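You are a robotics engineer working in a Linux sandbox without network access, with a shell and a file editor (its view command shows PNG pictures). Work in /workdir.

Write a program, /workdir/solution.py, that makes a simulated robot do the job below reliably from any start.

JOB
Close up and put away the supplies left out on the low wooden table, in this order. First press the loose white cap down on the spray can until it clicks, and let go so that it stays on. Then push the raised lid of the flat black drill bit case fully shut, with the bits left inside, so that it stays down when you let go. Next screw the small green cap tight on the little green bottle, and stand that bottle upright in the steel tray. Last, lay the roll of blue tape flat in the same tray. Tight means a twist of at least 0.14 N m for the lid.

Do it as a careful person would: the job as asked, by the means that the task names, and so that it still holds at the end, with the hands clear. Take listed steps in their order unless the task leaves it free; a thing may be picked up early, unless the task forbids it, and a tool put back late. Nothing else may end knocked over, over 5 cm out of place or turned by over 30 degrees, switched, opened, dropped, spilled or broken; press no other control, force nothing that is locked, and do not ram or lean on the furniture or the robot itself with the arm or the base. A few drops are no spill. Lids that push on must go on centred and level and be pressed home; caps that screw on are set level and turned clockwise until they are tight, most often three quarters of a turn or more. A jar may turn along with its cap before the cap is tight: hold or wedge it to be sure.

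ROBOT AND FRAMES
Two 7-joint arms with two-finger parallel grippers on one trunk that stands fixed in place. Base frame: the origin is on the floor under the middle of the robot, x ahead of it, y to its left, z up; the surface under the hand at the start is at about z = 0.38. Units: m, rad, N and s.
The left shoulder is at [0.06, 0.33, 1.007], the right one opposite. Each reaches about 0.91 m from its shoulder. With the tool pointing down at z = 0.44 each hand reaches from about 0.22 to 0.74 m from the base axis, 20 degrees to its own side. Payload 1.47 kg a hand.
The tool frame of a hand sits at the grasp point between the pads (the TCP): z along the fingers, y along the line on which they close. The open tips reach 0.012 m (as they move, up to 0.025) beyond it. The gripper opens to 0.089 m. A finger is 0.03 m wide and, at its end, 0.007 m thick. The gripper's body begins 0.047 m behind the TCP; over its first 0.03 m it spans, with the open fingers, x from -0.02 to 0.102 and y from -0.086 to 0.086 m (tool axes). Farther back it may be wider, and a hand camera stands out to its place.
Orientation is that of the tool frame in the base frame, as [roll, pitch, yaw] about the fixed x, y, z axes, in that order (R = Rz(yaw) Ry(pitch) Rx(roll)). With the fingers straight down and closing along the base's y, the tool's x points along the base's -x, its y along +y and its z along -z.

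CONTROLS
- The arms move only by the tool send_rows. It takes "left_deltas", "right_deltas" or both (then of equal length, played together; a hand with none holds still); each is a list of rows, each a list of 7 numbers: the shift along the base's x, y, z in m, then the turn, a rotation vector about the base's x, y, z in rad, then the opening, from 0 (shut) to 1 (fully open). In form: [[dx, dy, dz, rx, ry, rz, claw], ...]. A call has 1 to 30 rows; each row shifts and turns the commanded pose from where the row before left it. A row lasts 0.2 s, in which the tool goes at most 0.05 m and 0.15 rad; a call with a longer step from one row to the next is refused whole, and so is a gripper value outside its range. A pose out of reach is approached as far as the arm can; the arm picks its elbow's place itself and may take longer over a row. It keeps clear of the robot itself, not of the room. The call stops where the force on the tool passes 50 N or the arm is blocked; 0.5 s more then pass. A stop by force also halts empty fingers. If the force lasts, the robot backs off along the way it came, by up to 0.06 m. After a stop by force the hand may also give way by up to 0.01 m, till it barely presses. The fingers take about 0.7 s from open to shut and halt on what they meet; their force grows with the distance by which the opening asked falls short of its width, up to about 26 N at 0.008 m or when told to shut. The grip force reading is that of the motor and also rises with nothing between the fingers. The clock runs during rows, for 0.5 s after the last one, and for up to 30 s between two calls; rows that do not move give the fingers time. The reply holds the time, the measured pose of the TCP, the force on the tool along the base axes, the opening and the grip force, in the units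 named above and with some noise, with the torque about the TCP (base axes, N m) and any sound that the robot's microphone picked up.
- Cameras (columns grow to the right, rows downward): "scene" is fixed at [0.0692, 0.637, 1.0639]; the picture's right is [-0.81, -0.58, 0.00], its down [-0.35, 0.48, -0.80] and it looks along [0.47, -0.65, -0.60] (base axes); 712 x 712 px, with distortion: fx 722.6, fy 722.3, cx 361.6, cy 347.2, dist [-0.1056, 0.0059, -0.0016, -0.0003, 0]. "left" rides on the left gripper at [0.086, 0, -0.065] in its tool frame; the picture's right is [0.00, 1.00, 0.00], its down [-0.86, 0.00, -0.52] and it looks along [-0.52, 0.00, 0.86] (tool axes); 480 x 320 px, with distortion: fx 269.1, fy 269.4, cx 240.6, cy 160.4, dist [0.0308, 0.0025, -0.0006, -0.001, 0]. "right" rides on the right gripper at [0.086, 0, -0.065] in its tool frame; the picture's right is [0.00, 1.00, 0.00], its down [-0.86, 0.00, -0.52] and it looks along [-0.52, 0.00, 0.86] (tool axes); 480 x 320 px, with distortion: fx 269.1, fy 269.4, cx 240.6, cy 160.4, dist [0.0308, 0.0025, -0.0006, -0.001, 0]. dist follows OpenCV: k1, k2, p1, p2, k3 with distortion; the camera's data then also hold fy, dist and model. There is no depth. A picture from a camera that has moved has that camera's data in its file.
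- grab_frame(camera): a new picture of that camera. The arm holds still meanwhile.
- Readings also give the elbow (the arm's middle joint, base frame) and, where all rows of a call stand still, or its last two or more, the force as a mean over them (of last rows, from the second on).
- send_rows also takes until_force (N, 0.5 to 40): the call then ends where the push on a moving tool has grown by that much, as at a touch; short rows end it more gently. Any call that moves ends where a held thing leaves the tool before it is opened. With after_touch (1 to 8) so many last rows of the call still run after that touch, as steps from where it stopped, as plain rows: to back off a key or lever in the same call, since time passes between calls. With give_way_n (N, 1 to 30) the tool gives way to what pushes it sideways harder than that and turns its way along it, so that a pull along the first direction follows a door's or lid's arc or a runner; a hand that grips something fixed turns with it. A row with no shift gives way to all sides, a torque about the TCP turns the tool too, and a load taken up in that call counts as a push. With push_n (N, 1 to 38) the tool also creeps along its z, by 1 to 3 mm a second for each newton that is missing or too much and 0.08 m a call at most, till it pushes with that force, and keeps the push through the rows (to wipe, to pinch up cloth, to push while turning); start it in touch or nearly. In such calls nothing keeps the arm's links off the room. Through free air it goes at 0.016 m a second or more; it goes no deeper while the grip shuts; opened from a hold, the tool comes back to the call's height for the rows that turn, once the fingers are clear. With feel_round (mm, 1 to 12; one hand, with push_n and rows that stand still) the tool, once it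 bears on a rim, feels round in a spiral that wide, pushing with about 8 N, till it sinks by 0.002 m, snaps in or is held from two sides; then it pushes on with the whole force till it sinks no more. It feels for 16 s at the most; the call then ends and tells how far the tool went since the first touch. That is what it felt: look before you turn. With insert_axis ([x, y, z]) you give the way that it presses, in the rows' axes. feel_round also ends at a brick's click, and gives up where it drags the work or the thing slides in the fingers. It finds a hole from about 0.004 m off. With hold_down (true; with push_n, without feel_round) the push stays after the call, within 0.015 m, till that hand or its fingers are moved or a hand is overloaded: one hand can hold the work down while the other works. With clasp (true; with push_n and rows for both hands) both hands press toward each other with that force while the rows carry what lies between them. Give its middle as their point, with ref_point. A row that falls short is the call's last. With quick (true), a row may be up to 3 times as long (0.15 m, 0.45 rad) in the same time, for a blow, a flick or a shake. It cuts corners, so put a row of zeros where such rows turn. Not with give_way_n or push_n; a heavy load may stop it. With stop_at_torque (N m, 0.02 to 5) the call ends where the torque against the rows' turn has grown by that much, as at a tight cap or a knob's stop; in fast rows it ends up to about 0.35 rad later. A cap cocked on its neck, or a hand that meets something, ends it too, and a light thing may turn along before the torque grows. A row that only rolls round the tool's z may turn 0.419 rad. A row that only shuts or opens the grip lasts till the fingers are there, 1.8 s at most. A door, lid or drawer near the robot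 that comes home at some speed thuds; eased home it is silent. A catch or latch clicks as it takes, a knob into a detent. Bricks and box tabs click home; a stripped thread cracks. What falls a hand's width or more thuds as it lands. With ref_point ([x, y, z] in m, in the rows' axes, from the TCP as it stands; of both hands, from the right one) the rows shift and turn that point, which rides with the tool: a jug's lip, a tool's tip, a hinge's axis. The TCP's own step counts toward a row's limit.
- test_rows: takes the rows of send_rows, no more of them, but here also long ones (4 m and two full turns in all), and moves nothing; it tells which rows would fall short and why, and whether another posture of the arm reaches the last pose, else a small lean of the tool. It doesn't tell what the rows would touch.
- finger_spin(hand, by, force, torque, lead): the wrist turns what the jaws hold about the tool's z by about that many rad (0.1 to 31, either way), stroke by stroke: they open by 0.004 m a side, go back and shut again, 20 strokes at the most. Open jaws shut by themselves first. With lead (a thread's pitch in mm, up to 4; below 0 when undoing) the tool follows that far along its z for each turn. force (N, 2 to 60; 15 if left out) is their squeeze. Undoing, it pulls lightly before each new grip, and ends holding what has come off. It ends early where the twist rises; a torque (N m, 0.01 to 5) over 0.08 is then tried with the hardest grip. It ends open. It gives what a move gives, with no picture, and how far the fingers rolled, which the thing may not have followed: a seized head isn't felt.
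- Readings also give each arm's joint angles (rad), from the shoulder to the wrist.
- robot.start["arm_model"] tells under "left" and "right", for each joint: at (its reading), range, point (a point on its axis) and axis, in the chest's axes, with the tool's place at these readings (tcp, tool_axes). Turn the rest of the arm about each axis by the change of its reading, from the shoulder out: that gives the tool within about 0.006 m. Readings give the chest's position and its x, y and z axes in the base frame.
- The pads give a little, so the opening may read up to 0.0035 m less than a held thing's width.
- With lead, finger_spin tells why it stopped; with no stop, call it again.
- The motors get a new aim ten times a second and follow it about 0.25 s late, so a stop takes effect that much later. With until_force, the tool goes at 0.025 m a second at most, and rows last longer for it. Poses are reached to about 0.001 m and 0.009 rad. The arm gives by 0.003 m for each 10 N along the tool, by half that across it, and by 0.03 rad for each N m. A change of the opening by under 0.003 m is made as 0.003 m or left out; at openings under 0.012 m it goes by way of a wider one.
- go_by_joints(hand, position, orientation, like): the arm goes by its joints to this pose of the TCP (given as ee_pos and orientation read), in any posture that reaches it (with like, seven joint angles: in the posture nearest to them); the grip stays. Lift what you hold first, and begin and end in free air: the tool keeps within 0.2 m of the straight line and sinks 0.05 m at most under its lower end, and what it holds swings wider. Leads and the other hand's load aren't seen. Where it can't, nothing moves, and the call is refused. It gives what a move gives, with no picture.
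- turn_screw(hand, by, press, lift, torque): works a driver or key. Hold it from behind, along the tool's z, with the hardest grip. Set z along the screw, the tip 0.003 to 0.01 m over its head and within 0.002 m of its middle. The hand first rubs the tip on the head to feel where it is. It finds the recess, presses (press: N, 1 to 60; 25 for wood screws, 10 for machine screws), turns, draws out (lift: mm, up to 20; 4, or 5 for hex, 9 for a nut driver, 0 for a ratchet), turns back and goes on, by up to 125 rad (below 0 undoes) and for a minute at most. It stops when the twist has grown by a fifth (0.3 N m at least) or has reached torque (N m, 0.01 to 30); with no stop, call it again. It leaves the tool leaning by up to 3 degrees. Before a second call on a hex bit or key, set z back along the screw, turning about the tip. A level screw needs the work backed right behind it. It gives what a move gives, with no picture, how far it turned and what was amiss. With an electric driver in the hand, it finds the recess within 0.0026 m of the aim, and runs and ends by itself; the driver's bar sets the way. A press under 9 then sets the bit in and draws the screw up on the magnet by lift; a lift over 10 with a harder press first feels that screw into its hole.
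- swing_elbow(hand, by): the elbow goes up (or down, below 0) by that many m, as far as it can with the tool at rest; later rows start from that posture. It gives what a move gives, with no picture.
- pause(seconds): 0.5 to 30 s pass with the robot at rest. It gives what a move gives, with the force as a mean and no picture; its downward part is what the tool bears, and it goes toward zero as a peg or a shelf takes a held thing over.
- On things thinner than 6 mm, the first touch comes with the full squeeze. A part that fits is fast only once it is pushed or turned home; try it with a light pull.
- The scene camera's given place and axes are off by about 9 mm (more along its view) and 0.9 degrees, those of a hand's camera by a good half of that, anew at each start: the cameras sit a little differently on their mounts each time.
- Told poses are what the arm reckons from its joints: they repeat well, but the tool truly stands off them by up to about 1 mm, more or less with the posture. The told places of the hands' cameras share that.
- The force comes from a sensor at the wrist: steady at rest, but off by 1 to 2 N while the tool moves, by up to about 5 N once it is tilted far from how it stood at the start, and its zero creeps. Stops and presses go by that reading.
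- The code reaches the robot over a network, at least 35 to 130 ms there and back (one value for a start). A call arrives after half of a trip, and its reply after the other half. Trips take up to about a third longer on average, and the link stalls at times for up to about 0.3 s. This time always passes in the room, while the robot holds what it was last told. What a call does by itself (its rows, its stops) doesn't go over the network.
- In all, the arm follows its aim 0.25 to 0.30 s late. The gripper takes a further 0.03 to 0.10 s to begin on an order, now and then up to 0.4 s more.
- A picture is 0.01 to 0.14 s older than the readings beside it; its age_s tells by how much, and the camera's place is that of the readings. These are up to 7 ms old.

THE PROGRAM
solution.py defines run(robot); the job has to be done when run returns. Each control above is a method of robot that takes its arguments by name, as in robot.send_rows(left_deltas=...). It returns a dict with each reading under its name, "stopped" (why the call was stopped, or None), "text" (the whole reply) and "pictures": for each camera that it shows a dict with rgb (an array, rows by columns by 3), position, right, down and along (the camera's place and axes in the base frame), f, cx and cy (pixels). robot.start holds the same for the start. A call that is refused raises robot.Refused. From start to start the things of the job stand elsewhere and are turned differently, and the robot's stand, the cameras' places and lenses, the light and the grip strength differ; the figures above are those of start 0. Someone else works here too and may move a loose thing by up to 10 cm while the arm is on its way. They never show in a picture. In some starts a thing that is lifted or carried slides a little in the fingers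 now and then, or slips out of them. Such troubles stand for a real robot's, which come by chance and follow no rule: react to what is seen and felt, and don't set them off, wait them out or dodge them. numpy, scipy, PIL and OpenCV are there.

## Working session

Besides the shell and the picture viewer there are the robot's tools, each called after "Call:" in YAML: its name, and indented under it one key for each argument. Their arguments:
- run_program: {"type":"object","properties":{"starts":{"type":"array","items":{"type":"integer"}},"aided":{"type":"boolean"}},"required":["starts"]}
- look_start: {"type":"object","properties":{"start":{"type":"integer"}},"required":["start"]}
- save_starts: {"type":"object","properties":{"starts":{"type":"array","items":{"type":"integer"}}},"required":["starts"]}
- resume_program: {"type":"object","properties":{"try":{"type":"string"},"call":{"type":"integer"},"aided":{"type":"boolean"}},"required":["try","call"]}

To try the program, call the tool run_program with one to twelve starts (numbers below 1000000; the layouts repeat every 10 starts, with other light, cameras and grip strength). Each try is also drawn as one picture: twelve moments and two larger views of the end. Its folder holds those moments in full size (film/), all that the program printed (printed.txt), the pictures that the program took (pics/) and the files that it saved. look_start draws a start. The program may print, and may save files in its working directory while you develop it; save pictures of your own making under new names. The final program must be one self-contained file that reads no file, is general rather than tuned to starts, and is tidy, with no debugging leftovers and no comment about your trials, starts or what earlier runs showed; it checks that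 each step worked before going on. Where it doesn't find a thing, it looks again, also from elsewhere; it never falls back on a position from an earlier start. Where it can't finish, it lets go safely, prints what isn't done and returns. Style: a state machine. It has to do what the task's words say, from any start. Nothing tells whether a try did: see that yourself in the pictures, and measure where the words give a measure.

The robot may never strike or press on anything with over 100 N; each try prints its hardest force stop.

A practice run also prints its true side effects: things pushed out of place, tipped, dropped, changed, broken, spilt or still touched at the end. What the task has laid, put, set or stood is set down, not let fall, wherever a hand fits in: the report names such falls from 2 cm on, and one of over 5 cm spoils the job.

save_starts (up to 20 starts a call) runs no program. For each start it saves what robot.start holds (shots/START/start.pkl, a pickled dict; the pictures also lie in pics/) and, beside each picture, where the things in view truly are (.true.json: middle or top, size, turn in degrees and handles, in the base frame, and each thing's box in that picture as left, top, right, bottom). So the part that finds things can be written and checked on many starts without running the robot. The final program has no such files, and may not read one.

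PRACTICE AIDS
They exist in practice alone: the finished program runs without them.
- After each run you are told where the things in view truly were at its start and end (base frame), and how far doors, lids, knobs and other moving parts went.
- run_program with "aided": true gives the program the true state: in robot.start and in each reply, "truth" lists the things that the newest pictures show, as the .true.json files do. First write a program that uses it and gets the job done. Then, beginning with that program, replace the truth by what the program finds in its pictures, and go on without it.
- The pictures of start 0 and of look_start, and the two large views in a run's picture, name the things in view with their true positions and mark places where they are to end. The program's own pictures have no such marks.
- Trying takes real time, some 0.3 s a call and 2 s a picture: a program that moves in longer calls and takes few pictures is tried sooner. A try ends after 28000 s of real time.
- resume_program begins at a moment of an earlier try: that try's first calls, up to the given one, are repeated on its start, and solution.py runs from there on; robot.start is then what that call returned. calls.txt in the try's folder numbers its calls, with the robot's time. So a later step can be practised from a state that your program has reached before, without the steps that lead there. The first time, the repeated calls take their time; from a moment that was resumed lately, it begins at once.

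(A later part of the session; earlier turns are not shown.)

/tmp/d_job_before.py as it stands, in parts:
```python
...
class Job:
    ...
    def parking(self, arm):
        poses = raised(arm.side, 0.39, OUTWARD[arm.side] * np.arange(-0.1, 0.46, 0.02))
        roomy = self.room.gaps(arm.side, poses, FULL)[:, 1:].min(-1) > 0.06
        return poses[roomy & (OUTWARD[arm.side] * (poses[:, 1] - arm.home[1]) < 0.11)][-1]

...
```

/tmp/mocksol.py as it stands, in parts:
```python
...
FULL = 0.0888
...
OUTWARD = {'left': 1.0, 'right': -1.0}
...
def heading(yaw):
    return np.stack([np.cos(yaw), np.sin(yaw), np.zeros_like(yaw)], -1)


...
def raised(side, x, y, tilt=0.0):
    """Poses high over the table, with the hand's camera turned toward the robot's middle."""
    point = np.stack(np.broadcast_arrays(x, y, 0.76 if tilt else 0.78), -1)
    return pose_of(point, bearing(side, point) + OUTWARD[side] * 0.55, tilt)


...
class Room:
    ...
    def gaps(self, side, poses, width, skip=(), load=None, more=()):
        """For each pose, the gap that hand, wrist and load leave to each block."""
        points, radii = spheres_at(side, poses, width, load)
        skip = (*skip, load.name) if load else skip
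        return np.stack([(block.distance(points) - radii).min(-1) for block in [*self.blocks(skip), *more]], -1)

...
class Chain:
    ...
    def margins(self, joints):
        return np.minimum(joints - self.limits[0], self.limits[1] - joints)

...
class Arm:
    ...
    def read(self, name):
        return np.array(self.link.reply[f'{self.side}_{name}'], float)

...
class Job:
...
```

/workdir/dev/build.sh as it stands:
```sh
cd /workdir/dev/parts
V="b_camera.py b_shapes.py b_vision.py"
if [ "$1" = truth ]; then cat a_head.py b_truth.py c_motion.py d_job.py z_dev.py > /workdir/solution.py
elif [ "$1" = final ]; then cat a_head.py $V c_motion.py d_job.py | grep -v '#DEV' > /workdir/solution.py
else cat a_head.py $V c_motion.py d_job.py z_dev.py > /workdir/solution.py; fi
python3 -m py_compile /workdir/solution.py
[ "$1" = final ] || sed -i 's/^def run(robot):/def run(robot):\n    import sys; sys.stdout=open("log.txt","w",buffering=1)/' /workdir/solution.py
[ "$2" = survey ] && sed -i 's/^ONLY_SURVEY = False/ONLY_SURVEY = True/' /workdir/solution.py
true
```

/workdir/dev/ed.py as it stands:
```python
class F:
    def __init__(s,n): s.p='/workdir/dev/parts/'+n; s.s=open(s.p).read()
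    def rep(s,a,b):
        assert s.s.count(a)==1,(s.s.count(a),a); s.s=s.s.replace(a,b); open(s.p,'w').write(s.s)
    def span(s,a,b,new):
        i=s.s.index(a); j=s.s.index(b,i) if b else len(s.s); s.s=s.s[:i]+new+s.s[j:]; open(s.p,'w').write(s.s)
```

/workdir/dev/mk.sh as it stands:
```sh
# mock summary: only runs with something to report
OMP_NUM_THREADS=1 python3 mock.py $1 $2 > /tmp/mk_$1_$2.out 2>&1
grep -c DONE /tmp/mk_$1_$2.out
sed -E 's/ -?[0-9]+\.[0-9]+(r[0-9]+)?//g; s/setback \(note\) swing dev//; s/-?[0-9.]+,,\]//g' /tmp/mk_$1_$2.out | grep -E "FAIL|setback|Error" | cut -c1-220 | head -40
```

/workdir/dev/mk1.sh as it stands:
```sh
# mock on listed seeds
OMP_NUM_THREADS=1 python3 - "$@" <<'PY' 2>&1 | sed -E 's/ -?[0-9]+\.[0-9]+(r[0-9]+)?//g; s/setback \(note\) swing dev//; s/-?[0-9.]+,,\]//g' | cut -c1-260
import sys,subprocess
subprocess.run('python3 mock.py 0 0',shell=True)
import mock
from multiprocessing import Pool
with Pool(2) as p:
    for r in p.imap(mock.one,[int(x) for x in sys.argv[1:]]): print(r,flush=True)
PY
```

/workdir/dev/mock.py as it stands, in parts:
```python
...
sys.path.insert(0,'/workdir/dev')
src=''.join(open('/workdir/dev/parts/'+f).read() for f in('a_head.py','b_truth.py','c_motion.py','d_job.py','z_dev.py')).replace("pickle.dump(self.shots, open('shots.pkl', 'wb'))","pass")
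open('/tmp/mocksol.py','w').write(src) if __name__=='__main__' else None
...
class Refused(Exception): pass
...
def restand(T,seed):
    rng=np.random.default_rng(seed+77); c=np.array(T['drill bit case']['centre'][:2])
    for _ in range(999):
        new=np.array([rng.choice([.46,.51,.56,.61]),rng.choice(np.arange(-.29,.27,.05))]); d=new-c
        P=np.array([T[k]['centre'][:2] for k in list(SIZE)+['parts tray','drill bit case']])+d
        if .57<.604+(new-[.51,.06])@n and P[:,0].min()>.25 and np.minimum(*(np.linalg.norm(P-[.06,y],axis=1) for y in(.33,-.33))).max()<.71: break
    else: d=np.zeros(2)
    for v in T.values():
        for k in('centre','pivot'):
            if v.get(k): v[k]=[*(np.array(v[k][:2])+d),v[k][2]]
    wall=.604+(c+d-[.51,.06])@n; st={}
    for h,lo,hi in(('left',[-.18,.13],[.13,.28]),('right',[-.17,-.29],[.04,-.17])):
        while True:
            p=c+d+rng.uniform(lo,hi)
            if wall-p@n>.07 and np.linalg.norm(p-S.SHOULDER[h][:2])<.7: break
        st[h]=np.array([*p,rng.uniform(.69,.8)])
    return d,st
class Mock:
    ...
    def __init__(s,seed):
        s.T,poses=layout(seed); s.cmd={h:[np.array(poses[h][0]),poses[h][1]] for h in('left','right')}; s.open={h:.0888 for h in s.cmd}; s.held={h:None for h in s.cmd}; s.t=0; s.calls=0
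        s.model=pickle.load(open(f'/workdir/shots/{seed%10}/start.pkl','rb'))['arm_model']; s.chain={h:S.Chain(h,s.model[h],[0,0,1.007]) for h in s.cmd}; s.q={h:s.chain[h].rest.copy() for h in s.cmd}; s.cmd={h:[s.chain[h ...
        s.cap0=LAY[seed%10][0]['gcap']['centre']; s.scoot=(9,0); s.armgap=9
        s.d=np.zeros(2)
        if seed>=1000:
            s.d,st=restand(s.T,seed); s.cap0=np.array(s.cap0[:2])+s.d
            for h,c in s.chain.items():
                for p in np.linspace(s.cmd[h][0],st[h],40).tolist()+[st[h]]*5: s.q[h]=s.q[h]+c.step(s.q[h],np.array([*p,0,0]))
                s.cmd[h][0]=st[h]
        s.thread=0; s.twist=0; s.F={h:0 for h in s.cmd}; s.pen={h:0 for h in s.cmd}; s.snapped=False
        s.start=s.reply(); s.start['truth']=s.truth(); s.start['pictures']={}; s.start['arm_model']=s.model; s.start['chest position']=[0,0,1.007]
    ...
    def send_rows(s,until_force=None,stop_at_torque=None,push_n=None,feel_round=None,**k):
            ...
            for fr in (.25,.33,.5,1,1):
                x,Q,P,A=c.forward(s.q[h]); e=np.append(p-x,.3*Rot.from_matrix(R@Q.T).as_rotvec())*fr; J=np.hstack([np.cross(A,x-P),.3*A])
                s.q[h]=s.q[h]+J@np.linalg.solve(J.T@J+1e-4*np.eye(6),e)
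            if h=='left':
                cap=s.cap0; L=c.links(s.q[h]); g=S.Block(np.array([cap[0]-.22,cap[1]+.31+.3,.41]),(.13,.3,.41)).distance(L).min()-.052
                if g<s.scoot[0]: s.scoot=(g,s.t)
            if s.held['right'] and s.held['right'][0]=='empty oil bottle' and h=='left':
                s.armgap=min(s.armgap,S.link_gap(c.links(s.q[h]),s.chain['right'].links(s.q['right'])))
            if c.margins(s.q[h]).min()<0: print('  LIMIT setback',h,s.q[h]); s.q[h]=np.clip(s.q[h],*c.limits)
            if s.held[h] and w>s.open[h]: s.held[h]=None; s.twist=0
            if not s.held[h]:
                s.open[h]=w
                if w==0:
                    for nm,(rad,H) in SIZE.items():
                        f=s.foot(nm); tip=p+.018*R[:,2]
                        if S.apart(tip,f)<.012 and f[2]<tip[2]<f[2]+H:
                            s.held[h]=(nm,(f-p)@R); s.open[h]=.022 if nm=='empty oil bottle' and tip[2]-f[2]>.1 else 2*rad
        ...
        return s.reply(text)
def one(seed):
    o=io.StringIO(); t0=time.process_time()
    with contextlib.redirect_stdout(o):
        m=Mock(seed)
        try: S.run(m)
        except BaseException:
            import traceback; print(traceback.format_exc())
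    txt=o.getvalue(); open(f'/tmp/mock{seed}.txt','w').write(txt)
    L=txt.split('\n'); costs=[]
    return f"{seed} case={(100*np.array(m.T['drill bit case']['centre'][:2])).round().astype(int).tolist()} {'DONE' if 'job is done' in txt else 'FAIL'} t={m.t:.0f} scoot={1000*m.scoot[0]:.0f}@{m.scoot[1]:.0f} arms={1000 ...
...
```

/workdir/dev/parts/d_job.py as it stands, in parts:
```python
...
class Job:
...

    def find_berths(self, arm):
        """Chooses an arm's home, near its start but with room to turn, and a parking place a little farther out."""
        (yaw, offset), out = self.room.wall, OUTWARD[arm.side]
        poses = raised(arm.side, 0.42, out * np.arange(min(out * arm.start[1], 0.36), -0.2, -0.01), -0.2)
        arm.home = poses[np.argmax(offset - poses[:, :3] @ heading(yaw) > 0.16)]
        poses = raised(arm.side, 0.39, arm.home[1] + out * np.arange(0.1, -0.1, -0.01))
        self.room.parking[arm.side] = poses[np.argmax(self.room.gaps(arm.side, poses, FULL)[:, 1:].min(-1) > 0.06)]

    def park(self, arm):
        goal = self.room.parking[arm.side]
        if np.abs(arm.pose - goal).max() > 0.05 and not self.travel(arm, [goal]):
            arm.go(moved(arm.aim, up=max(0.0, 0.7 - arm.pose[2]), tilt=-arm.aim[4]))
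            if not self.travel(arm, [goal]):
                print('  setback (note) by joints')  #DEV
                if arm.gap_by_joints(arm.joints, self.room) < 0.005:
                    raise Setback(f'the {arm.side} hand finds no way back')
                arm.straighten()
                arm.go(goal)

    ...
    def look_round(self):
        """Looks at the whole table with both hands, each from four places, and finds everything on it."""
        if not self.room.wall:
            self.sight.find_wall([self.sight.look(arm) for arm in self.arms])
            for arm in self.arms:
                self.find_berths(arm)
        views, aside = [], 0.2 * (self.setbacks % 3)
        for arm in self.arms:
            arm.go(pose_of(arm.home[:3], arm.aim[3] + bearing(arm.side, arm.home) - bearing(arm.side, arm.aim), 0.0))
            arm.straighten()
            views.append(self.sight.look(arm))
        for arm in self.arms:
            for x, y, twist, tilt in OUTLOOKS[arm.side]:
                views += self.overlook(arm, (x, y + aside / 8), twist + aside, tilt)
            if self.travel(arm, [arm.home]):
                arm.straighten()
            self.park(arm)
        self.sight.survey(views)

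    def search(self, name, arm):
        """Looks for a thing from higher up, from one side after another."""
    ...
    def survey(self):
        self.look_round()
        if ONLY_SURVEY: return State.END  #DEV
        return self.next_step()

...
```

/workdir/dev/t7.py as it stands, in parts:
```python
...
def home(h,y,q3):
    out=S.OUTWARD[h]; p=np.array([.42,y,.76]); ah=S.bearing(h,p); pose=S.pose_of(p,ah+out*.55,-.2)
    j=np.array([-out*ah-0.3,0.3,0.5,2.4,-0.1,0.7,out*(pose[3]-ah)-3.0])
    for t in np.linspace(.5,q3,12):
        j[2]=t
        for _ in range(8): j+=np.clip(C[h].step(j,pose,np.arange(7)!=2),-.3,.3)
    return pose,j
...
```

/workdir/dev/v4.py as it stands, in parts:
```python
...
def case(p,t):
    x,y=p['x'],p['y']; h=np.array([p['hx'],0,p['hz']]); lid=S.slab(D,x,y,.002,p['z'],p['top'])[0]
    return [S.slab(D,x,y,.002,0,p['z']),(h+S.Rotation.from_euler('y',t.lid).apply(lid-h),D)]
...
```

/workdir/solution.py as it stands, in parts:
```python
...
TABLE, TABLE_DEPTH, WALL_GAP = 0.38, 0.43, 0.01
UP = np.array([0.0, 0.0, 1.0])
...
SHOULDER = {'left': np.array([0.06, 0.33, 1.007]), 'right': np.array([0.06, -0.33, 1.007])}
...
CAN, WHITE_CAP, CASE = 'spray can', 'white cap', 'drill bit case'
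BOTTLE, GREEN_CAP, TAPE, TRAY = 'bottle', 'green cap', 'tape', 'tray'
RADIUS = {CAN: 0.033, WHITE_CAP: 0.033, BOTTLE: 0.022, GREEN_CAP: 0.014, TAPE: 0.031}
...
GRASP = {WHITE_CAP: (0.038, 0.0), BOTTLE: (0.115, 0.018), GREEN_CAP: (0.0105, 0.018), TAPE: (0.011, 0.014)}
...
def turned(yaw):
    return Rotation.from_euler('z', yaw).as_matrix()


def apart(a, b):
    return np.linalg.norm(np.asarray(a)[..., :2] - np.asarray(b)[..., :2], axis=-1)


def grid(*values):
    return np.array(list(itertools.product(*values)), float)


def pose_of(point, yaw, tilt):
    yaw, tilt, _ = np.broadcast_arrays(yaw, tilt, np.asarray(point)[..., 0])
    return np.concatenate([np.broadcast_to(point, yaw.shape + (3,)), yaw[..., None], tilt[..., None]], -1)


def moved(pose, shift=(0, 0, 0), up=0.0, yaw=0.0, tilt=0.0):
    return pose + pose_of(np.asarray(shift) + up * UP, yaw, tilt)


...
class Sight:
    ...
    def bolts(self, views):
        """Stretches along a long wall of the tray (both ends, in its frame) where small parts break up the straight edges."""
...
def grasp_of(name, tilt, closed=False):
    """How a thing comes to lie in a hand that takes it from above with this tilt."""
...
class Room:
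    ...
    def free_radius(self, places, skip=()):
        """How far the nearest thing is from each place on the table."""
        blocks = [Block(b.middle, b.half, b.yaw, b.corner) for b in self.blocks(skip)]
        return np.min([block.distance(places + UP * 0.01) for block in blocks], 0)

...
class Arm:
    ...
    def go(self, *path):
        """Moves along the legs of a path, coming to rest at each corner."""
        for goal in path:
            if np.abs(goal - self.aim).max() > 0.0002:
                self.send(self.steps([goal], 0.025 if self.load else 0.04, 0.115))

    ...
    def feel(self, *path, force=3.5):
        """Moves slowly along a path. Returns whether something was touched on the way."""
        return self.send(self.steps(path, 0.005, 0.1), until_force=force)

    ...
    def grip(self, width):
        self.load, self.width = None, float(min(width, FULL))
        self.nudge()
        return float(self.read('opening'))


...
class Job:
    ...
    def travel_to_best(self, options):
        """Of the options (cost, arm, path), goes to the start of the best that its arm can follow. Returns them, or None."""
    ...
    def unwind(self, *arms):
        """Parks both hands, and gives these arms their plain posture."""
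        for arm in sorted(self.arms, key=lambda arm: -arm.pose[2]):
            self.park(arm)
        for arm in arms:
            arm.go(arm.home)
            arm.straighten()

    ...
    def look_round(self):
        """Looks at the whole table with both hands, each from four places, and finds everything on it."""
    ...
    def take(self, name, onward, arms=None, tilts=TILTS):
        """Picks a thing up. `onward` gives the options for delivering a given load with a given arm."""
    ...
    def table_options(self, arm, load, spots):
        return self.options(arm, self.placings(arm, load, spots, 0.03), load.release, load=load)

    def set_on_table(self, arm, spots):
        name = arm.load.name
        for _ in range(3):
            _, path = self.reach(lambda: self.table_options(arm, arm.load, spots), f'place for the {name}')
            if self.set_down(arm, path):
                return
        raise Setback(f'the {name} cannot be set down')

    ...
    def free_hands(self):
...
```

View /workdir/pics/m0.png

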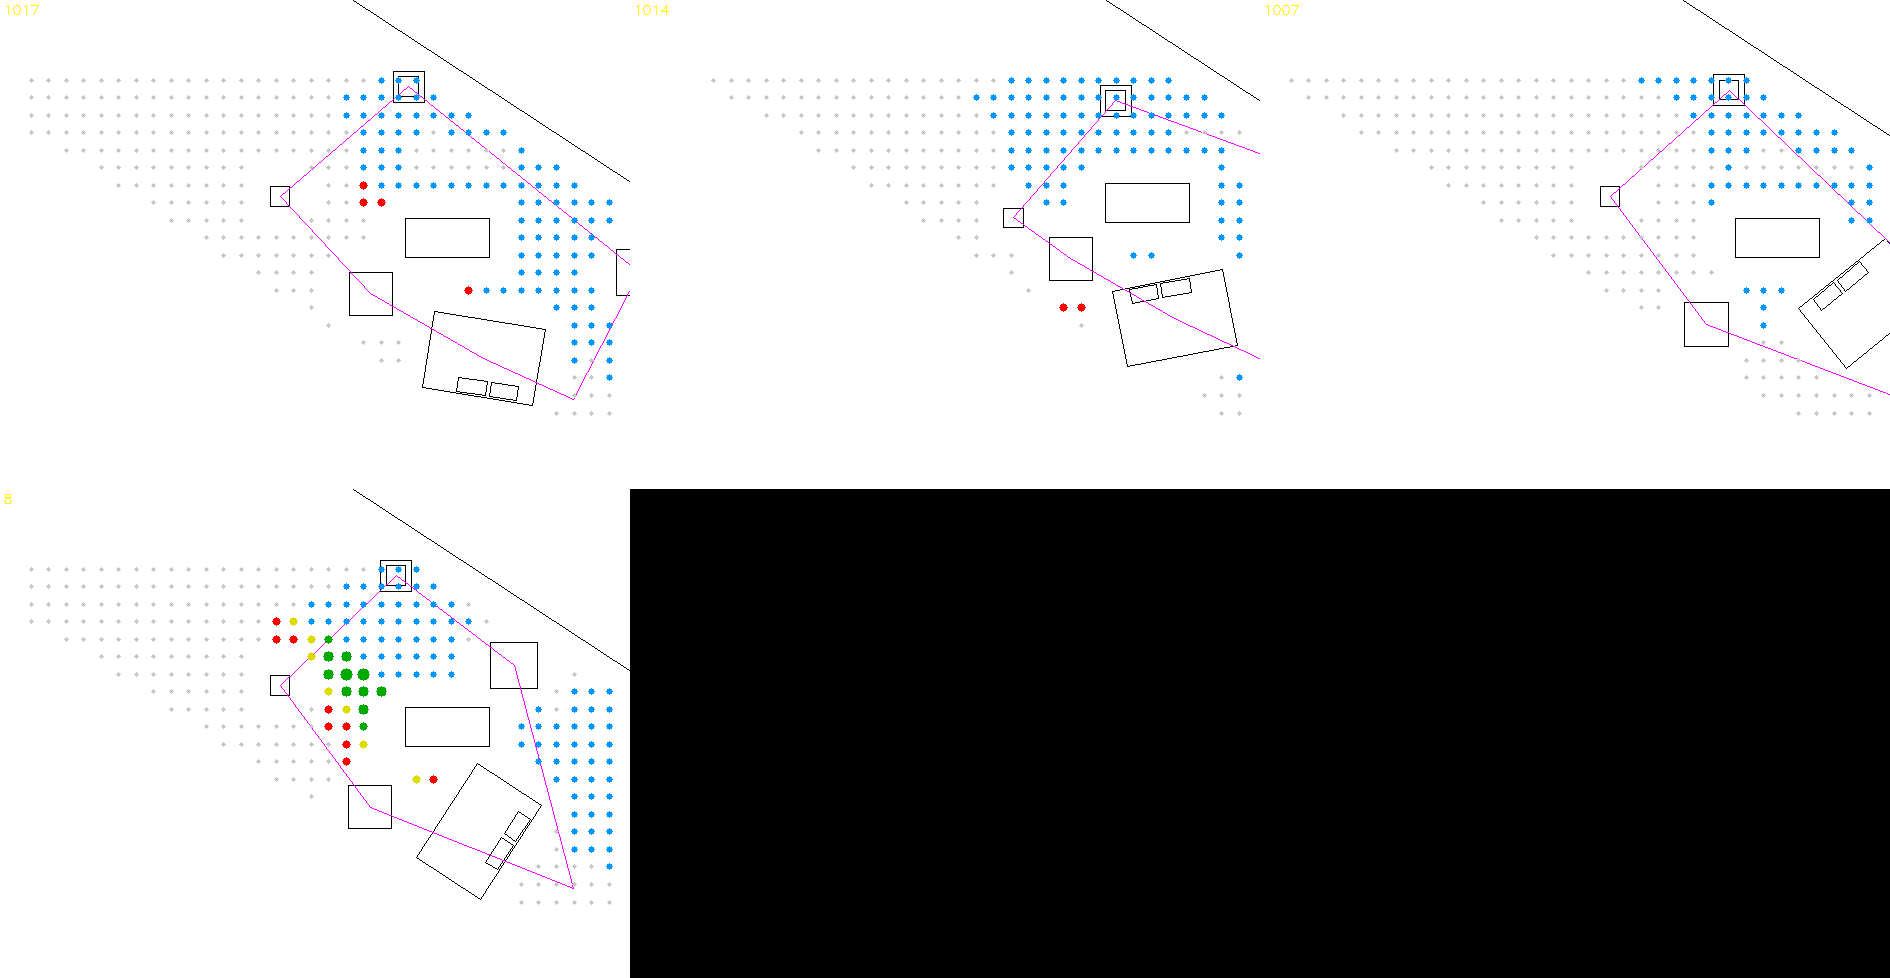

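```bash
cd /workdir/dev; pkill -f mock.py; python3 - <<'E'
from ed import F
f=F('d_job.py')
f.span("    def find_berths(self, arm):","    def park(self, arm):",'''    def find_berths(self):
        """Chooses each arm's home, with room to turn, and its parking place: as far out as it or a thing has been, and a little more."""
        yaw, offset = self.room.wall
        for arm in self.arms:
            out = OUTWARD[arm.side]
            farthest = max(out * place[1] for place in (arm.start, *self.room.footprints))
            poses = raised(arm.side, 0.42, out * np.arange(min(farthest, 0.33), -0.2, -0.01), -0.2)
            arm.home = poses[np.argmax(offset - poses[:, :3] @ heading(yaw) > 0.16)]
            poses = raised(arm.side, 0.39, arm.home[1] + out * np.arange(0.1, -0.1, -0.01))
            self.room.parking[arm.side] = poses[np.argmax(self.room.gaps(arm.side, poses, FULL)[:, 1:].min(-1) > 0.06)]

''')
f.rep("""            for arm in self.arms:
                self.find_berths(arm)
""","""            self.find_berths()
""")
f.rep("""        self.sight.survey(views)
""","""        self.sight.survey(views)
        self.find_berths()
""")
s=open('mock.py').read()
s=s.replace("            if c.margins(s.q[h]).min()<0: print(","            if c.margins(s.q[h]).min()<0 and s.t>12: print(")
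s=s.replace("""        s.d=np.zeros(2)
""","""        s.d=np.zeros(2)
""")
open('mock.py','w').write(s)
E
sh mk1.sh 1017 1014 1007 1015 1018 1004 8 2>&1 | cut -c1-200 | head
```

```text
Still running in the background as job /tmp/bash_jobs.1000/5d457ed53789 (pid 15002).
```

```bash
cat /tmp/bash_jobs.1000/5d457ed53789/stdout; cd /workdir/dev; for s in 1017 1014 1007 1015; do echo == $s; grep -n "setback\|^[a-z]" /tmp/mock$s.txt | grep -v LIMIT | head -12 | cut -c1-120 | tr '\n' '|'; echo; done
```

```text
1017 case=[51, -19] DONE t=302 scoot=55@180 arms=42 calls=188 cpu=9  
1014 case=[56, -29] FAIL t=568 scoot=64@189 arms=9000 calls=312 cpu=31  setback: there is no room to hold the bottle | setback: there is no room to hold the bottle | setback: there is no room to hold 
1007 case=[51, -29] FAIL t=438 scoot=64@179 arms=9000 calls=214 cpu=754  setback: there is no room to hold the bottle | setback: there is no room to hold the bottle | setback: there is no room to hold
1015 case=[61, -29] FAIL t=573 scoot=64@191 arms=9000 calls=313 cpu=25  setback: there is no room to hold the bottle | setback: there is no room to hold the bottle | setback: there is no room to hold 
1018 case=[51, -29] DONE t=322 scoot=0@203 arms=44 calls=197 cpu=24  
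1004 case=[51, -24] DONE t=302 scoot=32@119 arms=42 calls=185 cpu=12  
8 case=[51, -19] DONE t=303 scoot=60@182 arms=36 calls=188 cpu=9  
== 1017
1:survey|33:fetch white cap|49:fit white cap|67:shut case|84:stage bottle|113:fetch green cap|127:hold bottle|152:seat green cap|163:tighten|225:stow bottle|262:stow tape|298:check|
== 1014
1:survey|33:fetch white cap|48:fit white cap|66:shut case|83:stage bottle|113:  setback: there is no room to hold the bottle|114:recover|121:survey|154:stage bottle|180:  setback: there is no room to hold the bottle|181:recover|188:survey|
== 1007
1:survey|34:fetch white cap|50:fit white cap|68:shut case|85:stage bottle|118:  setback: there is no room to hold the bottle|119:recover|127:survey|159:stage bottle|165:  setback: there is no room to hold the bottle|166:recover|171:survey|
== 1015
1:survey|34:fetch white cap|50:fit white cap|68:shut case|85:stage bottle|111:  setback: there is no room to hold the bottle|112:recover|119:survey|152:stage bottle|177:  setback: there is no room to hold the bottle|178:recover|185:survey|
```

```bash
cd /workdir/dev; python3 - <<'E'
s=open('mock.py').read()
s=s.replace("def one(seed):","""_rec=S.Job.recover
def rec(self):
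    if self.setbacks>1: raise Refused('too many')
    return _rec(self)
S.Job.recover=rec
def one(seed):""")
s=s.replace("np.arange(-.29,.27,.05)","np.arange(-.24,.27,.05)")
open('mock.py','w').write(s)
E
nohup sh mk.sh 1020 1140 > /tmp/mk_sum.txt 2>&1 &
grep -n "seat green cap" -A3 ../runs/042_start120/log.txt | cut -c1-120; grep -n "^tighten" -B3 -A8 ../runs/042_start120/log.txt | cut -c1-200; grep -c . ../runs/042_start120/calls.txt
```

```text
216:seat green cap
217-    try left cost 0.00 [ 0.4642 -0.1162  0.5265  2.8531  0.    ]
218-    l 238.7 [0.4637, -0.1166, 0.575] yaw -2.62 tilt 0.00 F [0.0, 0.3, -0.3] Tz -0.01 o 0.0273 q [0.2, 1.4, 0.9, 1.4,
219-    look 34
230-    lowered True height 10.3
231-    l 248.6 [0.4627, -0.1184, 0.5259] yaw -2.62 tilt 0.01 F [0.7, 1.6, 1.3] Tz -0.01 o 0.0273 q [0.3, 1.6, 0.8, 1.3, -1.3, 0.9, 1.9] the left tool went since the first touch: [-0.0025, -0.0014, -0
232-    l 250.0 [0.4628, -0.1185, 0.526] yaw -2.62 tilt 0.01 F [0.2, 0.2, -0.2] Tz -0.01 o 0.0403 q [0.3, 1.6, 0.8, 1.3, -1.3, 0.9, 1.9]
233:tighten
234-    l 250.9 [0.4639, -0.119, 0.5258] yaw -2.63 tilt 0.00 F [0.4, 0.1, -0.4] Tz -0.03 o 0.0403 q [0.3, 1.6, 0.8, 1.3, -1.3, 0.9, 1.9]
235-    l 251.9 [0.4635, -0.1188, 0.5257] yaw -2.63 tilt 0.00 F [-0.2, 0.9, -0.1] Tz -0.01 o 0.0273 q [0.3, 1.6, 0.8, 1.3, -1.3, 0.9, 1.9]
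236-    l 254.3 [0.4633, -0.1184, 0.5252] yaw 2.86 tilt 0.00 F [-0.4, 1.4, 0.2] Tz 0.03 o 0.0273 q [0.2, 1.6, 0.9, 1.3, -1.3, 0.9, 1.1]
237-    screwed 0.80 twist 0.06 holder -0.14
238-    l 255.4 [0.4637, -0.1187, 0.5257] yaw 2.86 tilt 0.00 F [0.5, 0.0, -0.3] Tz 0.0 o 0.0403 q [0.2, 1.6, 0.9, 1.3, -1.3, 0.9, 1.1]
239-    l 257.4 [0.4637, -0.1191, 0.5258] yaw -2.63 tilt 0.00 F [0.2, 0.3, -0.3] Tz -0.02 o 0.0403 q [0.3, 1.6, 0.8, 1.3, -1.3, 0.9, 1.9]
240-    l 258.5 [0.4632, -0.1187, 0.5257] yaw -2.63 tilt 0.00 F [-0.2, 1.1, 0.1] Tz 0.0 o 0.0276 q [0.3, 1.5, 0.8, 1.3, -1.3, 0.9, 1.9]
241-    l 260.8 [0.4634, -0.1184, 0.525] yaw 2.86 tilt 0.00 F [-0.2, 2.0, 0.0] Tz 0.0 o 0.0276 q [0.2, 1.6, 0.9, 1.3, -1.3, 0.9, 1.1]
311
```

```bash
cd /workdir/dev; for d in ../runs/04[123]_start*; do echo -n "$(basename $d | cut -c10-) "; sed -n '/^seat green cap/,/^tighten/p' $d/log.txt | grep -o "height [-0-9.]*\|since the first touch: \[[^]]*\]\|err \[[^]]*\]\|true \[[^]]*\]" | tr '\n' ' ' | cut -c1-220; echo; done
```

```text
105 height -0.1 

108 height 10.5 since the first touch: [-0.0018, -0.0006, -0.0085] 

109 height 10.8 since the first touch: [-0.0006, 0.0001, 0.0] 

110 height 9.6 since the first touch: [-0.0021, -0.0011, -0.0092] 

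112 height 10.3 since the first touch: [-0.0029, 0.0006, -0.0093] 

179 height 1.2 

113 height 9.2 since the first touch: [-0.0005, 0.0, 0.0] 

114 height 0.2 

115 height 10.0 since the first touch: [-0.0037, -0.0011, -0.0091] 

116 height 0.2 

117 height 0.6 

118 height 9.0 since the first touch: [-0.0026, 0.0008, -0.0093] 

119 height 0.3 

120 height 10.3 since the first touch: [-0.0025, -0.0014, -0.0093] 

121 height 9.0 since the first touch: [0.0004, 0.0, 0.0] 

122 height 10.9 since the first touch: [-0.0039, 0.0002, -0.0093] 

123 height 0.7 

124 height 10.3 since the first touch: [-0.0005, 0.0001, 0.0] 

130 true [ 1.9 -0.2  0.3] err [-0.4 -1.2] true [-1.6 -0.7 -0.1] err [-0.2 -0.8] true [-2.  -0.7  0.6] height 8.7 since the first touch: [0.0001, -0.0002, 0.0] 

131 true [ 1.5 -1.1 -0.1] err [ 0.4 -1.1] true [ 0.9 -0.9 -2. ] err [ 0.1 -0.2] true [ 0.8 -0.6 -0.6] height 10.8 since the first touch: [0.0004, -0.0005, -0.0001] 

132 true [ 0.8 -1.2  3.8] err [ 0.1 -0.6] true [-2.2 -1.4  1.1] err [ 0.2 -0.6] height -1.9 

133 true [-0.8 -0.5  3.3] err [-0.1  0.2] true [-0.7 -1.  -1.9] err [-0.4  0.4] true [-1.6 -0.6 -0.5] height 10.8 since the first touch: [-0.0002, 0.0, 0.0] 

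134 true [-0.7 -0.4  7.4] err [ 0.3 -0.4] true [-0.3 -0.4  0.4] err [-0.   0.5] height 0.6 

135 true [-0.8 -1.   2.2] err [1.1 0.3] true [-0.6 -0.5 -0.8] err [ 0.8 -0.5] height 0.8 

136 true [-1.8 -1.2 -0.1] err [0.9 0.6] err [0.9 0.6] true [-1.3 -0.4 -0.3] err [-0.2 -0.5] true [-1.9 -0.5 -0.3] height 10.6 since the first touch: [-0.0021, 0.0001, -0.0093] 

137 true [ 1.1 -0.1  4.5] err [0.1 0.3] true [ 0.9  0.1 -1.3] err [0.1 0.3] height 1.2 
```

```bash
cd /workdir/dev; cat > parts/z_mix.py <<'E'


class Proxy:
    def __init__(s, robot, start): s.robot, s.start = robot, start
    def __getattr__(s, n): return getattr(s.robot, n)
def move_tray(job, rng, place):
    room, tray = job.room, job.things[TRAY]
    outline_ = grid([-.08, -.04, 0, .04, .08], [-.055, 0, .055], [0])
    side = -np.sign(room.bolts[0][0][1]) if len(room.bolts) else 1
    for _ in range(3000):
        at, turn = place(-.23, -.1, .19, .39), rng.uniform(-1.6, 1.6)
        if room.free_radius(at + outline_ @ turned(tray.yaw + turn).T, [TRAY]).min() < 0.012: continue
        way = [tray.at + (at - tray.at) * k + outline_ @ turned(tray.yaw + turn * k).T for k in np.linspace(0, 1, 8)]
        if room.free_radius(np.concatenate(way), [TRAY, CASE, TAPE, WHITE_CAP, GREEN_CAP]).min() < 0.02: continue
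        options = []
        for arm in job.arms:
            for yaw in tray.yaw + np.pi * np.arange(-3, 4):
                a, b = (pose_of(p + turned(tray.yaw + t) @ [0, side * 0.0505, 0.033], yaw + t, 0.0) for p, t in ((tray.at, 0), (at, turn)))
                path = np.array([moved(a, up=.1), a, moved(a, up=.1), moved(b, up=.1), b, moved(b, up=.1)])
                options += job.options(arm, path[None], 0.024, [TRAY])
        if min(o[0] for o in options) > 8: continue
        got = job.travel_to_best(options)
        if not got: continue
        arm, path = got
        arm.grip(0.024); arm.feel(path[1]); arm.grip(0.0); arm.go(path[2], path[3], moved(path[4], up=0.02)); arm.feel(moved(path[4], up=-0.002), force=3.0); arm.grip(0.02); arm.go(path[5]); arm.grip(FULL)
        job.things[TRAY] = replace(tray, at=at, yaw=tray.yaw + turn); print('  MIX tray', at, tray.yaw + turn)
        return
def mix(robot):
    job = Job(robot); job.look_round()
    rng = np.random.default_rng(int(robot.start['pictures']['scene']['rgb'].sum()))
    GRASP[CAN] = (0.14, 0.0)
    yaw, off = job.room.wall; n, t = heading(yaw), heading(yaw + np.pi / 2); case = job.things[CASE]; s0 = (case.at + 0.028 * heading(case.yaw)) @ t
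    def place(s1, s2, d1, d2): return n * (off - rng.uniform(d1, d2)) + t * (s0 + rng.uniform(s1, s2)) + TABLE * UP
    for name, box in ((CAN, (-.43, -.03, .06, .21)), (BOTTLE, (.03, .23, .06, .17)), (TRAY, None), (TAPE, (-.08, .06, .29, .385))):
        try:
            if name == TRAY: move_tray(job, rng, place); continue
            for _ in range(300):
                at = place(*box)
                if job.room.free_radius(at[None], [name])[0] > RADIUS[name] + 0.015 and min(apart(at, SHOULDER[s]) for s in SHOULDER) < 0.7 and apart(at, job.things[name].at) > 0.03:
                    if min(job.table_options(arm, grasp_of(name, tilt), at)[0][0] for arm in job.arms for tilt in (0, .3)) < 12:
                        job.set_on_table(job.take(name, lambda arm, load: job.table_options(arm, load, at), None, (0, .15, .3)), at); print('  MIX', name, at); break
        except Setback as e:
            print('  MIX failed', name, e); job.free_hands()
    job.unwind(*job.arms)
    for arm in job.arms: arm.go(moved(arm.aim, tilt=-arm.aim[4]))
    print('MIXED')
    return Proxy(robot, {**robot.start, **job.link.reply, 'arm_model': robot.start['arm_model']})
def run(robot):
    import sys; sys.stdout = open("log.txt", "w", buffering=1)
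    Job(mix(robot)).run()
E
sh build.sh vision; cat parts/z_mix.py >> ../solution.py; python3 -m py_compile ../solution.py; cut -c1-150 /tmp/mk_1020_1140.out | grep "FAIL\|setback"; wc -l /tmp/mk_1020_1140.out
```

```text
13 /tmp/mk_1020_1140.out
```

Call:
run_program:
  starts: [140,141,142]
  aided: true

```text
start 140: the program ran to its end; ended at 558 s after 428 calls; force stops 0; side effects: spray paint was pushed out of place; picture: runs/044_start140/film.png
truly, at the start (base frame, m): spray can middle [0.383, -0.396, 0.469], turned 67.0 degrees; drill bit case lid middle [0.545, 0.01, 0.428], turned to 100.0 degrees (shut 0.0, open 120.0); empty oil bottle middle [0.7, 0.169, 0.444], turned -156.0 degrees; bolt dish top [0.311, 0.009, 0.384], turned -5.0 degrees; insulating tape middle [0.409, 0.137, 0.389], turned -175.0 degrees; job sheet middle [0.556, 0.135, 0.381], its own corners [[0.511, 0.214, 0.38], [0.466, 0.119, 0.381], [0.6, 0.057, 0.38], [0.645, 0.152, 0.38]], 100% lying open; drill bit middle [0.496, 0.02, 0.387], turned -90.0 degrees; box bolt middle [0.324, 0.049, 0.39], turned -40.0 degrees; lid middle [0.57, 0.25, 0.388], turned -90.0 degrees; drill bit middle [0.51, 0.015, 0.387], turned -90.0 degrees; drill bit case middle [0.51, 0.01, 0.39], turned -90.0 degrees; drill bit middle [0.524, 0.01, 0.387], turned -90.0 degrees; parts tray middle [0.311, 0.009, 0.392], turned -5.0 degrees; lid middle [0.28, -0.17, 0.406], turned -90.0 degrees
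truly, at the end (base frame, m): spray can middle [0.487, -0.227, 0.469], turned 68.0 degrees; drill bit case lid middle [0.511, 0.008, 0.403], turned to -0.0 degrees (shut 0.0, open 120.0); empty oil bottle middle [0.267, 0.001, 0.448], turned 153.0 degrees; bolt dish top [0.311, 0.009, 0.384], turned -5.0 degrees; insulating tape middle [0.343, 0.006, 0.393], turned 143.0 degrees; lid middle [0.487, -0.227, 0.553], turned -90.0 degrees; seat lock hook middle [0.35, 0.64, 0.724], slid to -0.0 (shut 0.0, open 0.012); lid middle [0.267, 0.001, 0.508], turned -148.0 degrees; fuel cap middle [0.35, 0.788, 0.714], turned -90.0 degrees
truly, parts that move: drill bit case lid turns from 0 (shut) to 120 (open) degrees: 100 at the start, -0 to 100 on the way, -0 at the end; seat lock hook slides from 0 (shut) to 12 (open) mm: -0 at the start, -0 to -0 on the way, -0 at the end

start 141: the program ran to its end; ended at 562 s after 434 calls; force stops 0; side effects: none; picture: runs/044_start141/film.png
truly, at the start (base frame, m): spray can middle [0.518, -0.203, 0.469], turned -45.0 degrees; drill bit case lid middle [0.545, 0.01, 0.428], turned to 100.0 degrees (shut 0.0, open 120.0); empty oil bottle middle [0.678, -0.028, 0.444], turned 129.0 degrees; bolt dish top [0.311, -0.003, 0.384], turned 83.0 degrees; insulating tape middle [0.43, 0.12, 0.389], turned -90.0 degrees; lid middle [0.28, -0.17, 0.406], turned -90.0 degrees; box bolt middle [0.265, -0.038, 0.39], turned 48.0 degrees; parts tray middle [0.311, -0.003, 0.392], turned 83.0 degrees; drill bit case middle [0.51, 0.01, 0.39], turned -90.0 degrees; drill bit middle [0.524, 0.01, 0.387], turned -90.0 degrees; lid middle [0.57, 0.25, 0.388], turned -90.0 degrees; drill bit middle [0.51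, 0.015, 0.387], turned -90.0 degrees; drill bit middle [0.496, 0.02, 0.387], turned -90.0 degrees; job sheet middle [0.556, 0.135, 0.381], its own corners [[0.511, 0.214, 0.38], [0.466, 0.119, 0.381], [0.6, 0.057, 0.38], [0.645, 0.152, 0.38]], 100% lying open; box bolt middle [0.271, 0.011, 0.39], turned 48.0 degrees
truly, at the end (base frame, m): spray can middle [0.55, -0.136, 0.469], turned -48.0 degrees; drill bit case lid middle [0.511, 0.008, 0.403], turned to 0.0 degrees (shut 0.0, open 120.0); empty oil bottle middle [0.316, -0.049, 0.448], turned 132.0 degrees; bolt dish top [0.311, -0.003, 0.384], turned 83.0 degrees; insulating tape middle [0.319, 0.022, 0.393], turned 148.0 degrees; lid middle [0.55, -0.136, 0.553], turned -4.0 degrees; lid middle [0.316, -0.049, 0.508], turned -163.0 degrees
truly, parts that move: drill bit case lid turns from 0 (shut) to 120 (open) degrees: 100 at the start, -0 to 100 on the way, 0 at the end

start 142: the program ran to its end; ended at 539 s after 433 calls; force stops 0; side effects: none; picture: runs/044_start142/film.png
truly, at the start (base frame, m): spray can middle [0.37, -0.26, 0.469], turned -153.0 degrees; drill bit case lid middle [0.595, 0.06, 0.428], turned to 100.0 degrees (shut 0.0, open 120.0); empty oil bottle middle [0.72, 0.187, 0.444], turned -28.0 degrees; bolt dish top [0.405, 0.012, 0.384], turned -177.0 degrees; insulating tape middle [0.432, 0.17, 0.389], turned 88.0 degrees; drill bit middle [0.546, 0.07, 0.387], turned -90.0 degrees; parts tray middle [0.405, 0.012, 0.392], turned -177.0 degrees; drill bit middle [0.56, 0.065, 0.387], turned -90.0 degrees; job sheet middle [0.606, 0.185, 0.381], its own corners [[0.561, 0.264, 0.38], [0.516, 0.169, 0.381], [0.651, 0.107, 0.38],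 [0.695, 0.202, 0.38]], 100% lying open; drill bit case middle [0.56, 0.06, 0.39], turned -90.0 degrees; drill bit middle [0.574, 0.06, 0.387], turned -90.0 degrees; lid middle [0.62, 0.3, 0.388], turned -90.0 degrees; box bolt middle [0.447, -0.027, 0.39], turned 147.0 degrees; box bolt middle [0.397, -0.03, 0.39], turned 148.0 degrees; lid middle [0.33, -0.12, 0.406], turned -90.0 degrees
truly, at the end (base frame, m): spray can middle [0.498, -0.304, 0.469], turned -153.0 degrees; drill bit case lid middle [0.561, 0.059, 0.403], turned to -0.0 degrees (shut 0.0, open 120.0); empty oil bottle middle [0.45, 0.023, 0.448], turned -37.0 degrees; bolt dish top [0.405, 0.012, 0.384], turned -177.0 degrees; insulating tape middle [0.372, 0.01, 0.393], turned -170.0 degrees; lid middle [0.498, -0.304, 0.553], turned -83.0 degrees; fuel cap middle [0.4, 0.838, 0.714], turned -90.0 degrees
truly, parts that move: drill bit case lid turns from 0 (shut) to 120 (open) degrees: 100 at the start, -0 to 100 on the way, -0 at the end; seat lock hook slides from 0 (shut) to 12 (open) mm: -0 at the start, -0 to -0 on the way, -0 at the end
```

```bash
cd /workdir/dev; for d in ../runs/044_start*; do echo "== $d"; grep -n "MIX\|setback\|not done\|is done\|leant" $d/log.txt | cut -c1-200; done;  cut -c1-150 /tmp/mk_1020_1140.out | grep "FAIL\|setback"; wc -l /tmp/mk_1020_1140.out
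```

```text
== ../runs/044_start140
87:  MIX spray can [ 0.4878 -0.2255  0.38  ]
123:  MIX bottle [0.6456 0.0246 0.38  ]
160:  MIX tape [0.4345 0.1074 0.38  ]
167:MIXED
613:the job is done
== ../runs/044_start141
88:  MIX spray can [ 0.5512 -0.1369  0.38  ]
124:  MIX bottle [0.6472 0.0906 0.38  ]
163:  MIX tape [0.4041 0.1405 0.38  ]
170:MIXED
619:the job is done
== ../runs/044_start142
89:  MIX spray can [ 0.4983 -0.3037  0.38  ]
124:  MIX bottle [0.6654 0.1299 0.38  ]
160:  MIX tape [0.4126 0.1157 0.38  ]
170:MIXED
611:the job is done
1046 case=[51, -4] DONE t=320 scoot=90@193 arms=57 calls=190 cpu=31  setback (note) by joints
1048 case=[56, -24] FAIL t=202 scoot=21@100 arms=9000 calls=122 cpu=6  setback (note) unwind green cap | setback: no clear way to the green cap | setb
    if self.setbacks>1: raise Refused('too many')
1056 case=[56, -24] DONE t=338 scoot=21@99 arms=41 calls=202 cpu=10  LIMIT setback right [-1.1886  0.9481  1.296   2.3898  1.865  -0.9562 -3.1777] | L
1088 case=[56, 11] DONE t=326 scoot=185@144 arms=41 calls=193 cpu=15  setback (note) unwind bottle
1104 case=[51, -4] DONE t=326 scoot=91@198 arms=60 calls=196 cpu=28  setback (note) unwind spray can
1117 case=[51, -14] DONE t=309 scoot=69@190 arms=40 calls=190 cpu=18  setback (note) unwind spray can
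1125 case=[56, -24] FAIL t=207 scoot=20@100 arms=9000 calls=125 cpu=6  setback (note) unwind green cap | setback: no clear way to the green cap | setb
    if self.setbacks>1: raise Refused('too many')
1126 case=[61, -24] FAIL t=152 scoot=106@117 arms=9000 calls=88 cpu=4  setback (note) unwind green cap | setback (note) relay green cap | setback (not
    if self.setbacks>1: raise Refused('too many')
1136 case=[51, 11] DONE t=349 scoot=168@157 arms=21 calls=215 cpu=16  setback (note) unwind bottle | setback (note) relay bottle
167 /tmp/mk_1020_1140.out
```

```bash
cd /workdir/dev; cat /tmp/mk_sum.txt | head -3; for s in 1048 1125 1126; do echo == $s; grep -v "^    [lr] \|take up\|BYJ" /tmp/mock$s.txt | sed -n '/^stage bottle/,/recover/p' | head -24 | cut -c1-160; done; grep -n -m2 -B4 LIMIT /tmp/mock1056.txt | cut -c1-170
```

```text
117
1046 case=[51, -4] DONE t=320 scoot=90@193 arms=57 calls=190 cpu=31  setback (note) by joints
1048 case=[56, -24] FAIL t=202 scoot=21@100 arms=9000 calls=122 cpu=6  setback (note) unwind green cap | setback: no clear way to the green cap | setback (note) unwind green cap | setback: no clear way to the green cap |
== 1048
stage bottle
      grasp left 0.3 cost 3.09 yaws -0.45 -0.15 (np.float64(0.07), array([ 0.6,  1.7, -0.1,  1.1, -0.4,  0.1, -2.2]))
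      grasp left 0.45 cost 3.60 yaws -0.3 -0.15 (np.float64(0.0), array([ 0.8,  1.7, -0.3,  1.2, -0.4, -0.1, -2. ]))
      grasp left 0.6 cost 4.40 yaws -0.15 -0.15 (np.float64(0.01), array([ 1. ,  1.8, -0.6,  1.2, -0.2, -0.3, -1.8]))
      grasp right 0.3 cost 3.02 yaws 0.45 0.45 (np.float64(0.12), array([ 0.3,  1.7,  0.2,  1.2, -1.3,  0.1, -2. ]))
      grasp right 0.45 cost 3.67 yaws 0.45 0.45 (np.float64(0.0), array([ 0.4,  1.7, -0. ,  1. , -2.1, -0. , -1. ]))
      grasp right 0.6 cost 4.60 yaws 0.45 0.45 (np.float64(0.0), array([ 0.3,  1.7,  0.3,  1.1, -2.6,  0.2, -0.9]))
    try left cost 3.09 [ 0.6147  0.0022  0.4111 -0.45    0.3   ]
    in hand green cap change [-0.0007 -0.0002  0.0002] tilt 0
    in hand green cap change [-0.0007 -0.0002  0.0002] tilt 0
    try left cost 0.57 [ 0.5719 -0.0055  0.4111 -0.45    0.3   ]
    truth green cap [np.float64(0.5772739867006657), np.float64(-0.008287025629340049), np.float64(0.418010181943684)] tilt 0
    in hand green cap change [-0.0007 -0.0002  0.0002] tilt 0
    lowered True height -0.0
    hold [ 0.5111 -0.1082  0.38    0.007   0.96  ] cost 1.00 rank 1 [ 0.2  0.6  0.4  2.4 -2.3  0.7 -0.4]
    hold [ 0.5111 -0.1082  0.38    0.082   0.96  ] cost 1.06 rank 4 [ 0.2  0.6  0.4  2.4 -2.5  0.7 -0.4]
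      grasp right 0.15 cost 4.00 yaws 0.0 -0.3 (np.float64(0.25), array([ 0.2,  1.1,  0.2,  1.8, -1.2,  0.3, -1.3]))
      grasp right 0.3 cost 2.23 yaws -0.15 -0.3 (np.float64(0.26), array([ 0.3,  1.1,  0.1,  1.8, -1.6,  0.3, -0.9]))
      grasp right 0.45 cost 2.30 yaws -0.3 0.0 (np.float64(0.25), array([ 0.2,  1.1,  0.2,  1.8, -2.3,  0.4, -0.7]))
      grasp right 0.6 cost 2.51 yaws -0.3 0.0 (np.float64(0.34), array([ 0.2,  1.1,  0.3,  1.9, -2.4,  0.6, -0.5]))
    try right cost 2.86 [ 0.7456 -0.2064  0.5197 -0.15    0.3   ]
    in hand bottle change [-0.0008 -0.0001  0.0002] tilt 0
    in hand bottle change [-0.0008 -0.0001  0.0002] tilt 0
    try right cost 0.97 [ 0.5058 -0.1074  0.5198 -0.15    0.3   ]
== 1125
stage bottle
      grasp left 0.3 cost 3.15 yaws -0.45 -0.3 (np.float64(0.09), array([ 0.5,  1.7, -0. ,  1. , -0.5,  0.1, -2.4]))
      grasp left 0.45 cost 3.64 yaws -0.3 -0.15 (np.float64(0.0), array([ 0.8,  1.7, -0.3,  1.1, -0.4, -0.1, -2. ]))
      grasp left 0.6 cost 4.43 yaws -0.15 -0.15 (np.float64(0.01), array([ 1. ,  1.8, -0.6,  1.2, -0.3, -0.2, -1.7]))
      grasp right 0.3 cost 3.05 yaws 0.45 0.3 (np.float64(0.09), array([ 0.3,  1.7,  0.1,  1.1, -1.3,  0.2, -1.9]))
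      grasp right 0.45 cost 3.71 yaws 0.45 0.3 (np.float64(0.0), array([ 0.6,  1.7, -0.3,  1. , -1.8, -0.1, -0.9]))
      grasp right 0.6 cost 4.73 yaws 0.45 0.3 (np.float64(0.0), array([ 0.3,  1.6,  0.2,  1.2, -2.5,  0.3, -0.7]))
    try left cost 3.15 [ 0.6147  0.0022  0.4111 -0.45    0.3   ]
    in hand green cap change [-0.0007 -0.0002  0.0002] tilt 0
    in hand green cap change [-0.0007 -0.0002  0.0002] tilt 0
    try left cost 0.63 [ 0.5802 -0.0109  0.4111 -0.45    0.3   ]
    truth green cap [np.float64(0.5855297356238165), np.float64(-0.013684134054132227), np.float64(0.41801018496812686)] tilt 0
    in hand green cap change [-0.0006 -0.0002  0.0002] tilt 0
    lowered True height -0.0
    hold [ 0.5303 -0.0969  0.38    0.0852  0.96  ] cost 2.20 rank 2 [ 0.2  0.6  0.4  2.3 -2.4  0.7 -0.4]
    hold [ 0.547  -0.1078  0.38   -0.022   0.96  ] cost 2.23 rank 4 [ 0.2  0.7  0.4  2.3 -2.3  0.7 -0.5]
    hold [ 0.5303 -0.0969  0.38    0.1602  0.96  ] cost 2.25 rank 5 [ 0.4  0.6  0.1  2.3 -2.6  0.6 -0.3]
      grasp right 0.0 cost 1.22 yaws -0.9 -0.3 (np.float64(0.4), array([ 0.1,  1.2,  0.3,  1.7, -0.9,  0.4, -1.8]))
      grasp right 0.15 cost 1.31 yaws -0.6 -0.15 (np.float64(0.24), array([ 0.2,  1.2,  0.2,  1.7, -1.1,  0.2, -1.6]))
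      grasp right 0.3 cost 1.51 yaws -0.6 -0.15 (np.float64(0.15), array([ 0.4,  1.2, -0. ,  1.7, -1.6,  0.2, -1.1]))
      grasp right 0.45 cost 1.82 yaws -0.6 0.0 (np.float64(0.24), array([ 0.3,  1.2,  0.1,  1.7, -2.2,  0.3, -0.6]))
      grasp right 0.6 cost 2.13 yaws -0.75 0.15 (np.float64(0.31), array([ 0.3,  1.1,  0.2,  1.8, -2.6,  0.5, -0.4]))
    try right cost 1.22 [ 0.6927 -0.2138  0.5185 -0.9     0.    ]
    in hand bottle change [-0.0006  0.0004  0.    ] tilt 0
== 1126
stage bottle
  setback (note) unwind green cap
  setback (note) relay green cap
  setback (note) unwind green cap
  setback: no clear way to the green cap
recover
stage bottle
  setback (note) unwind green cap
  setback (note) relay green cap
  setback (note) unwind green cap
  setback: no clear way to the green cap
recover
321-    r 286.9 [0.3394, -0.3032, 0.4789] yaw 1.03 tilt 0.00 F [0, 0, 0] Tz 0 o 0.0888 q [-0.3, 1.3, 0.5, 2.3, 0.8, -0.6, 1.2] 
322-check
323-    r 288.4 [0.3394, -0.3032, 0.64] yaw 1.03 tilt 0.00 F [0, 0, 0] Tz 0 o 0.0888 q [-0.1, 0.6, 0.5, 2.6, 1.5, -0.3, 0.9] 
324-    r 293.7 [0.3705, -0.3812, 0.7261] yaw -2.54 tilt 0.00 F [0, 0, 0] Tz 0 o 0.0888 q [-1.1, 0.9, 1.2, 2.4, 1.9, -0.9, -2.7] 
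325:  LIMIT setback right [-1.1886  0.9481  1.296   2.3898  1.865  -0.9562 -3.1777]
326:  LIMIT setback right [-1.213   0.9827  1.3231  2.3842  1.8514 -0.9964 -3.2965]
```

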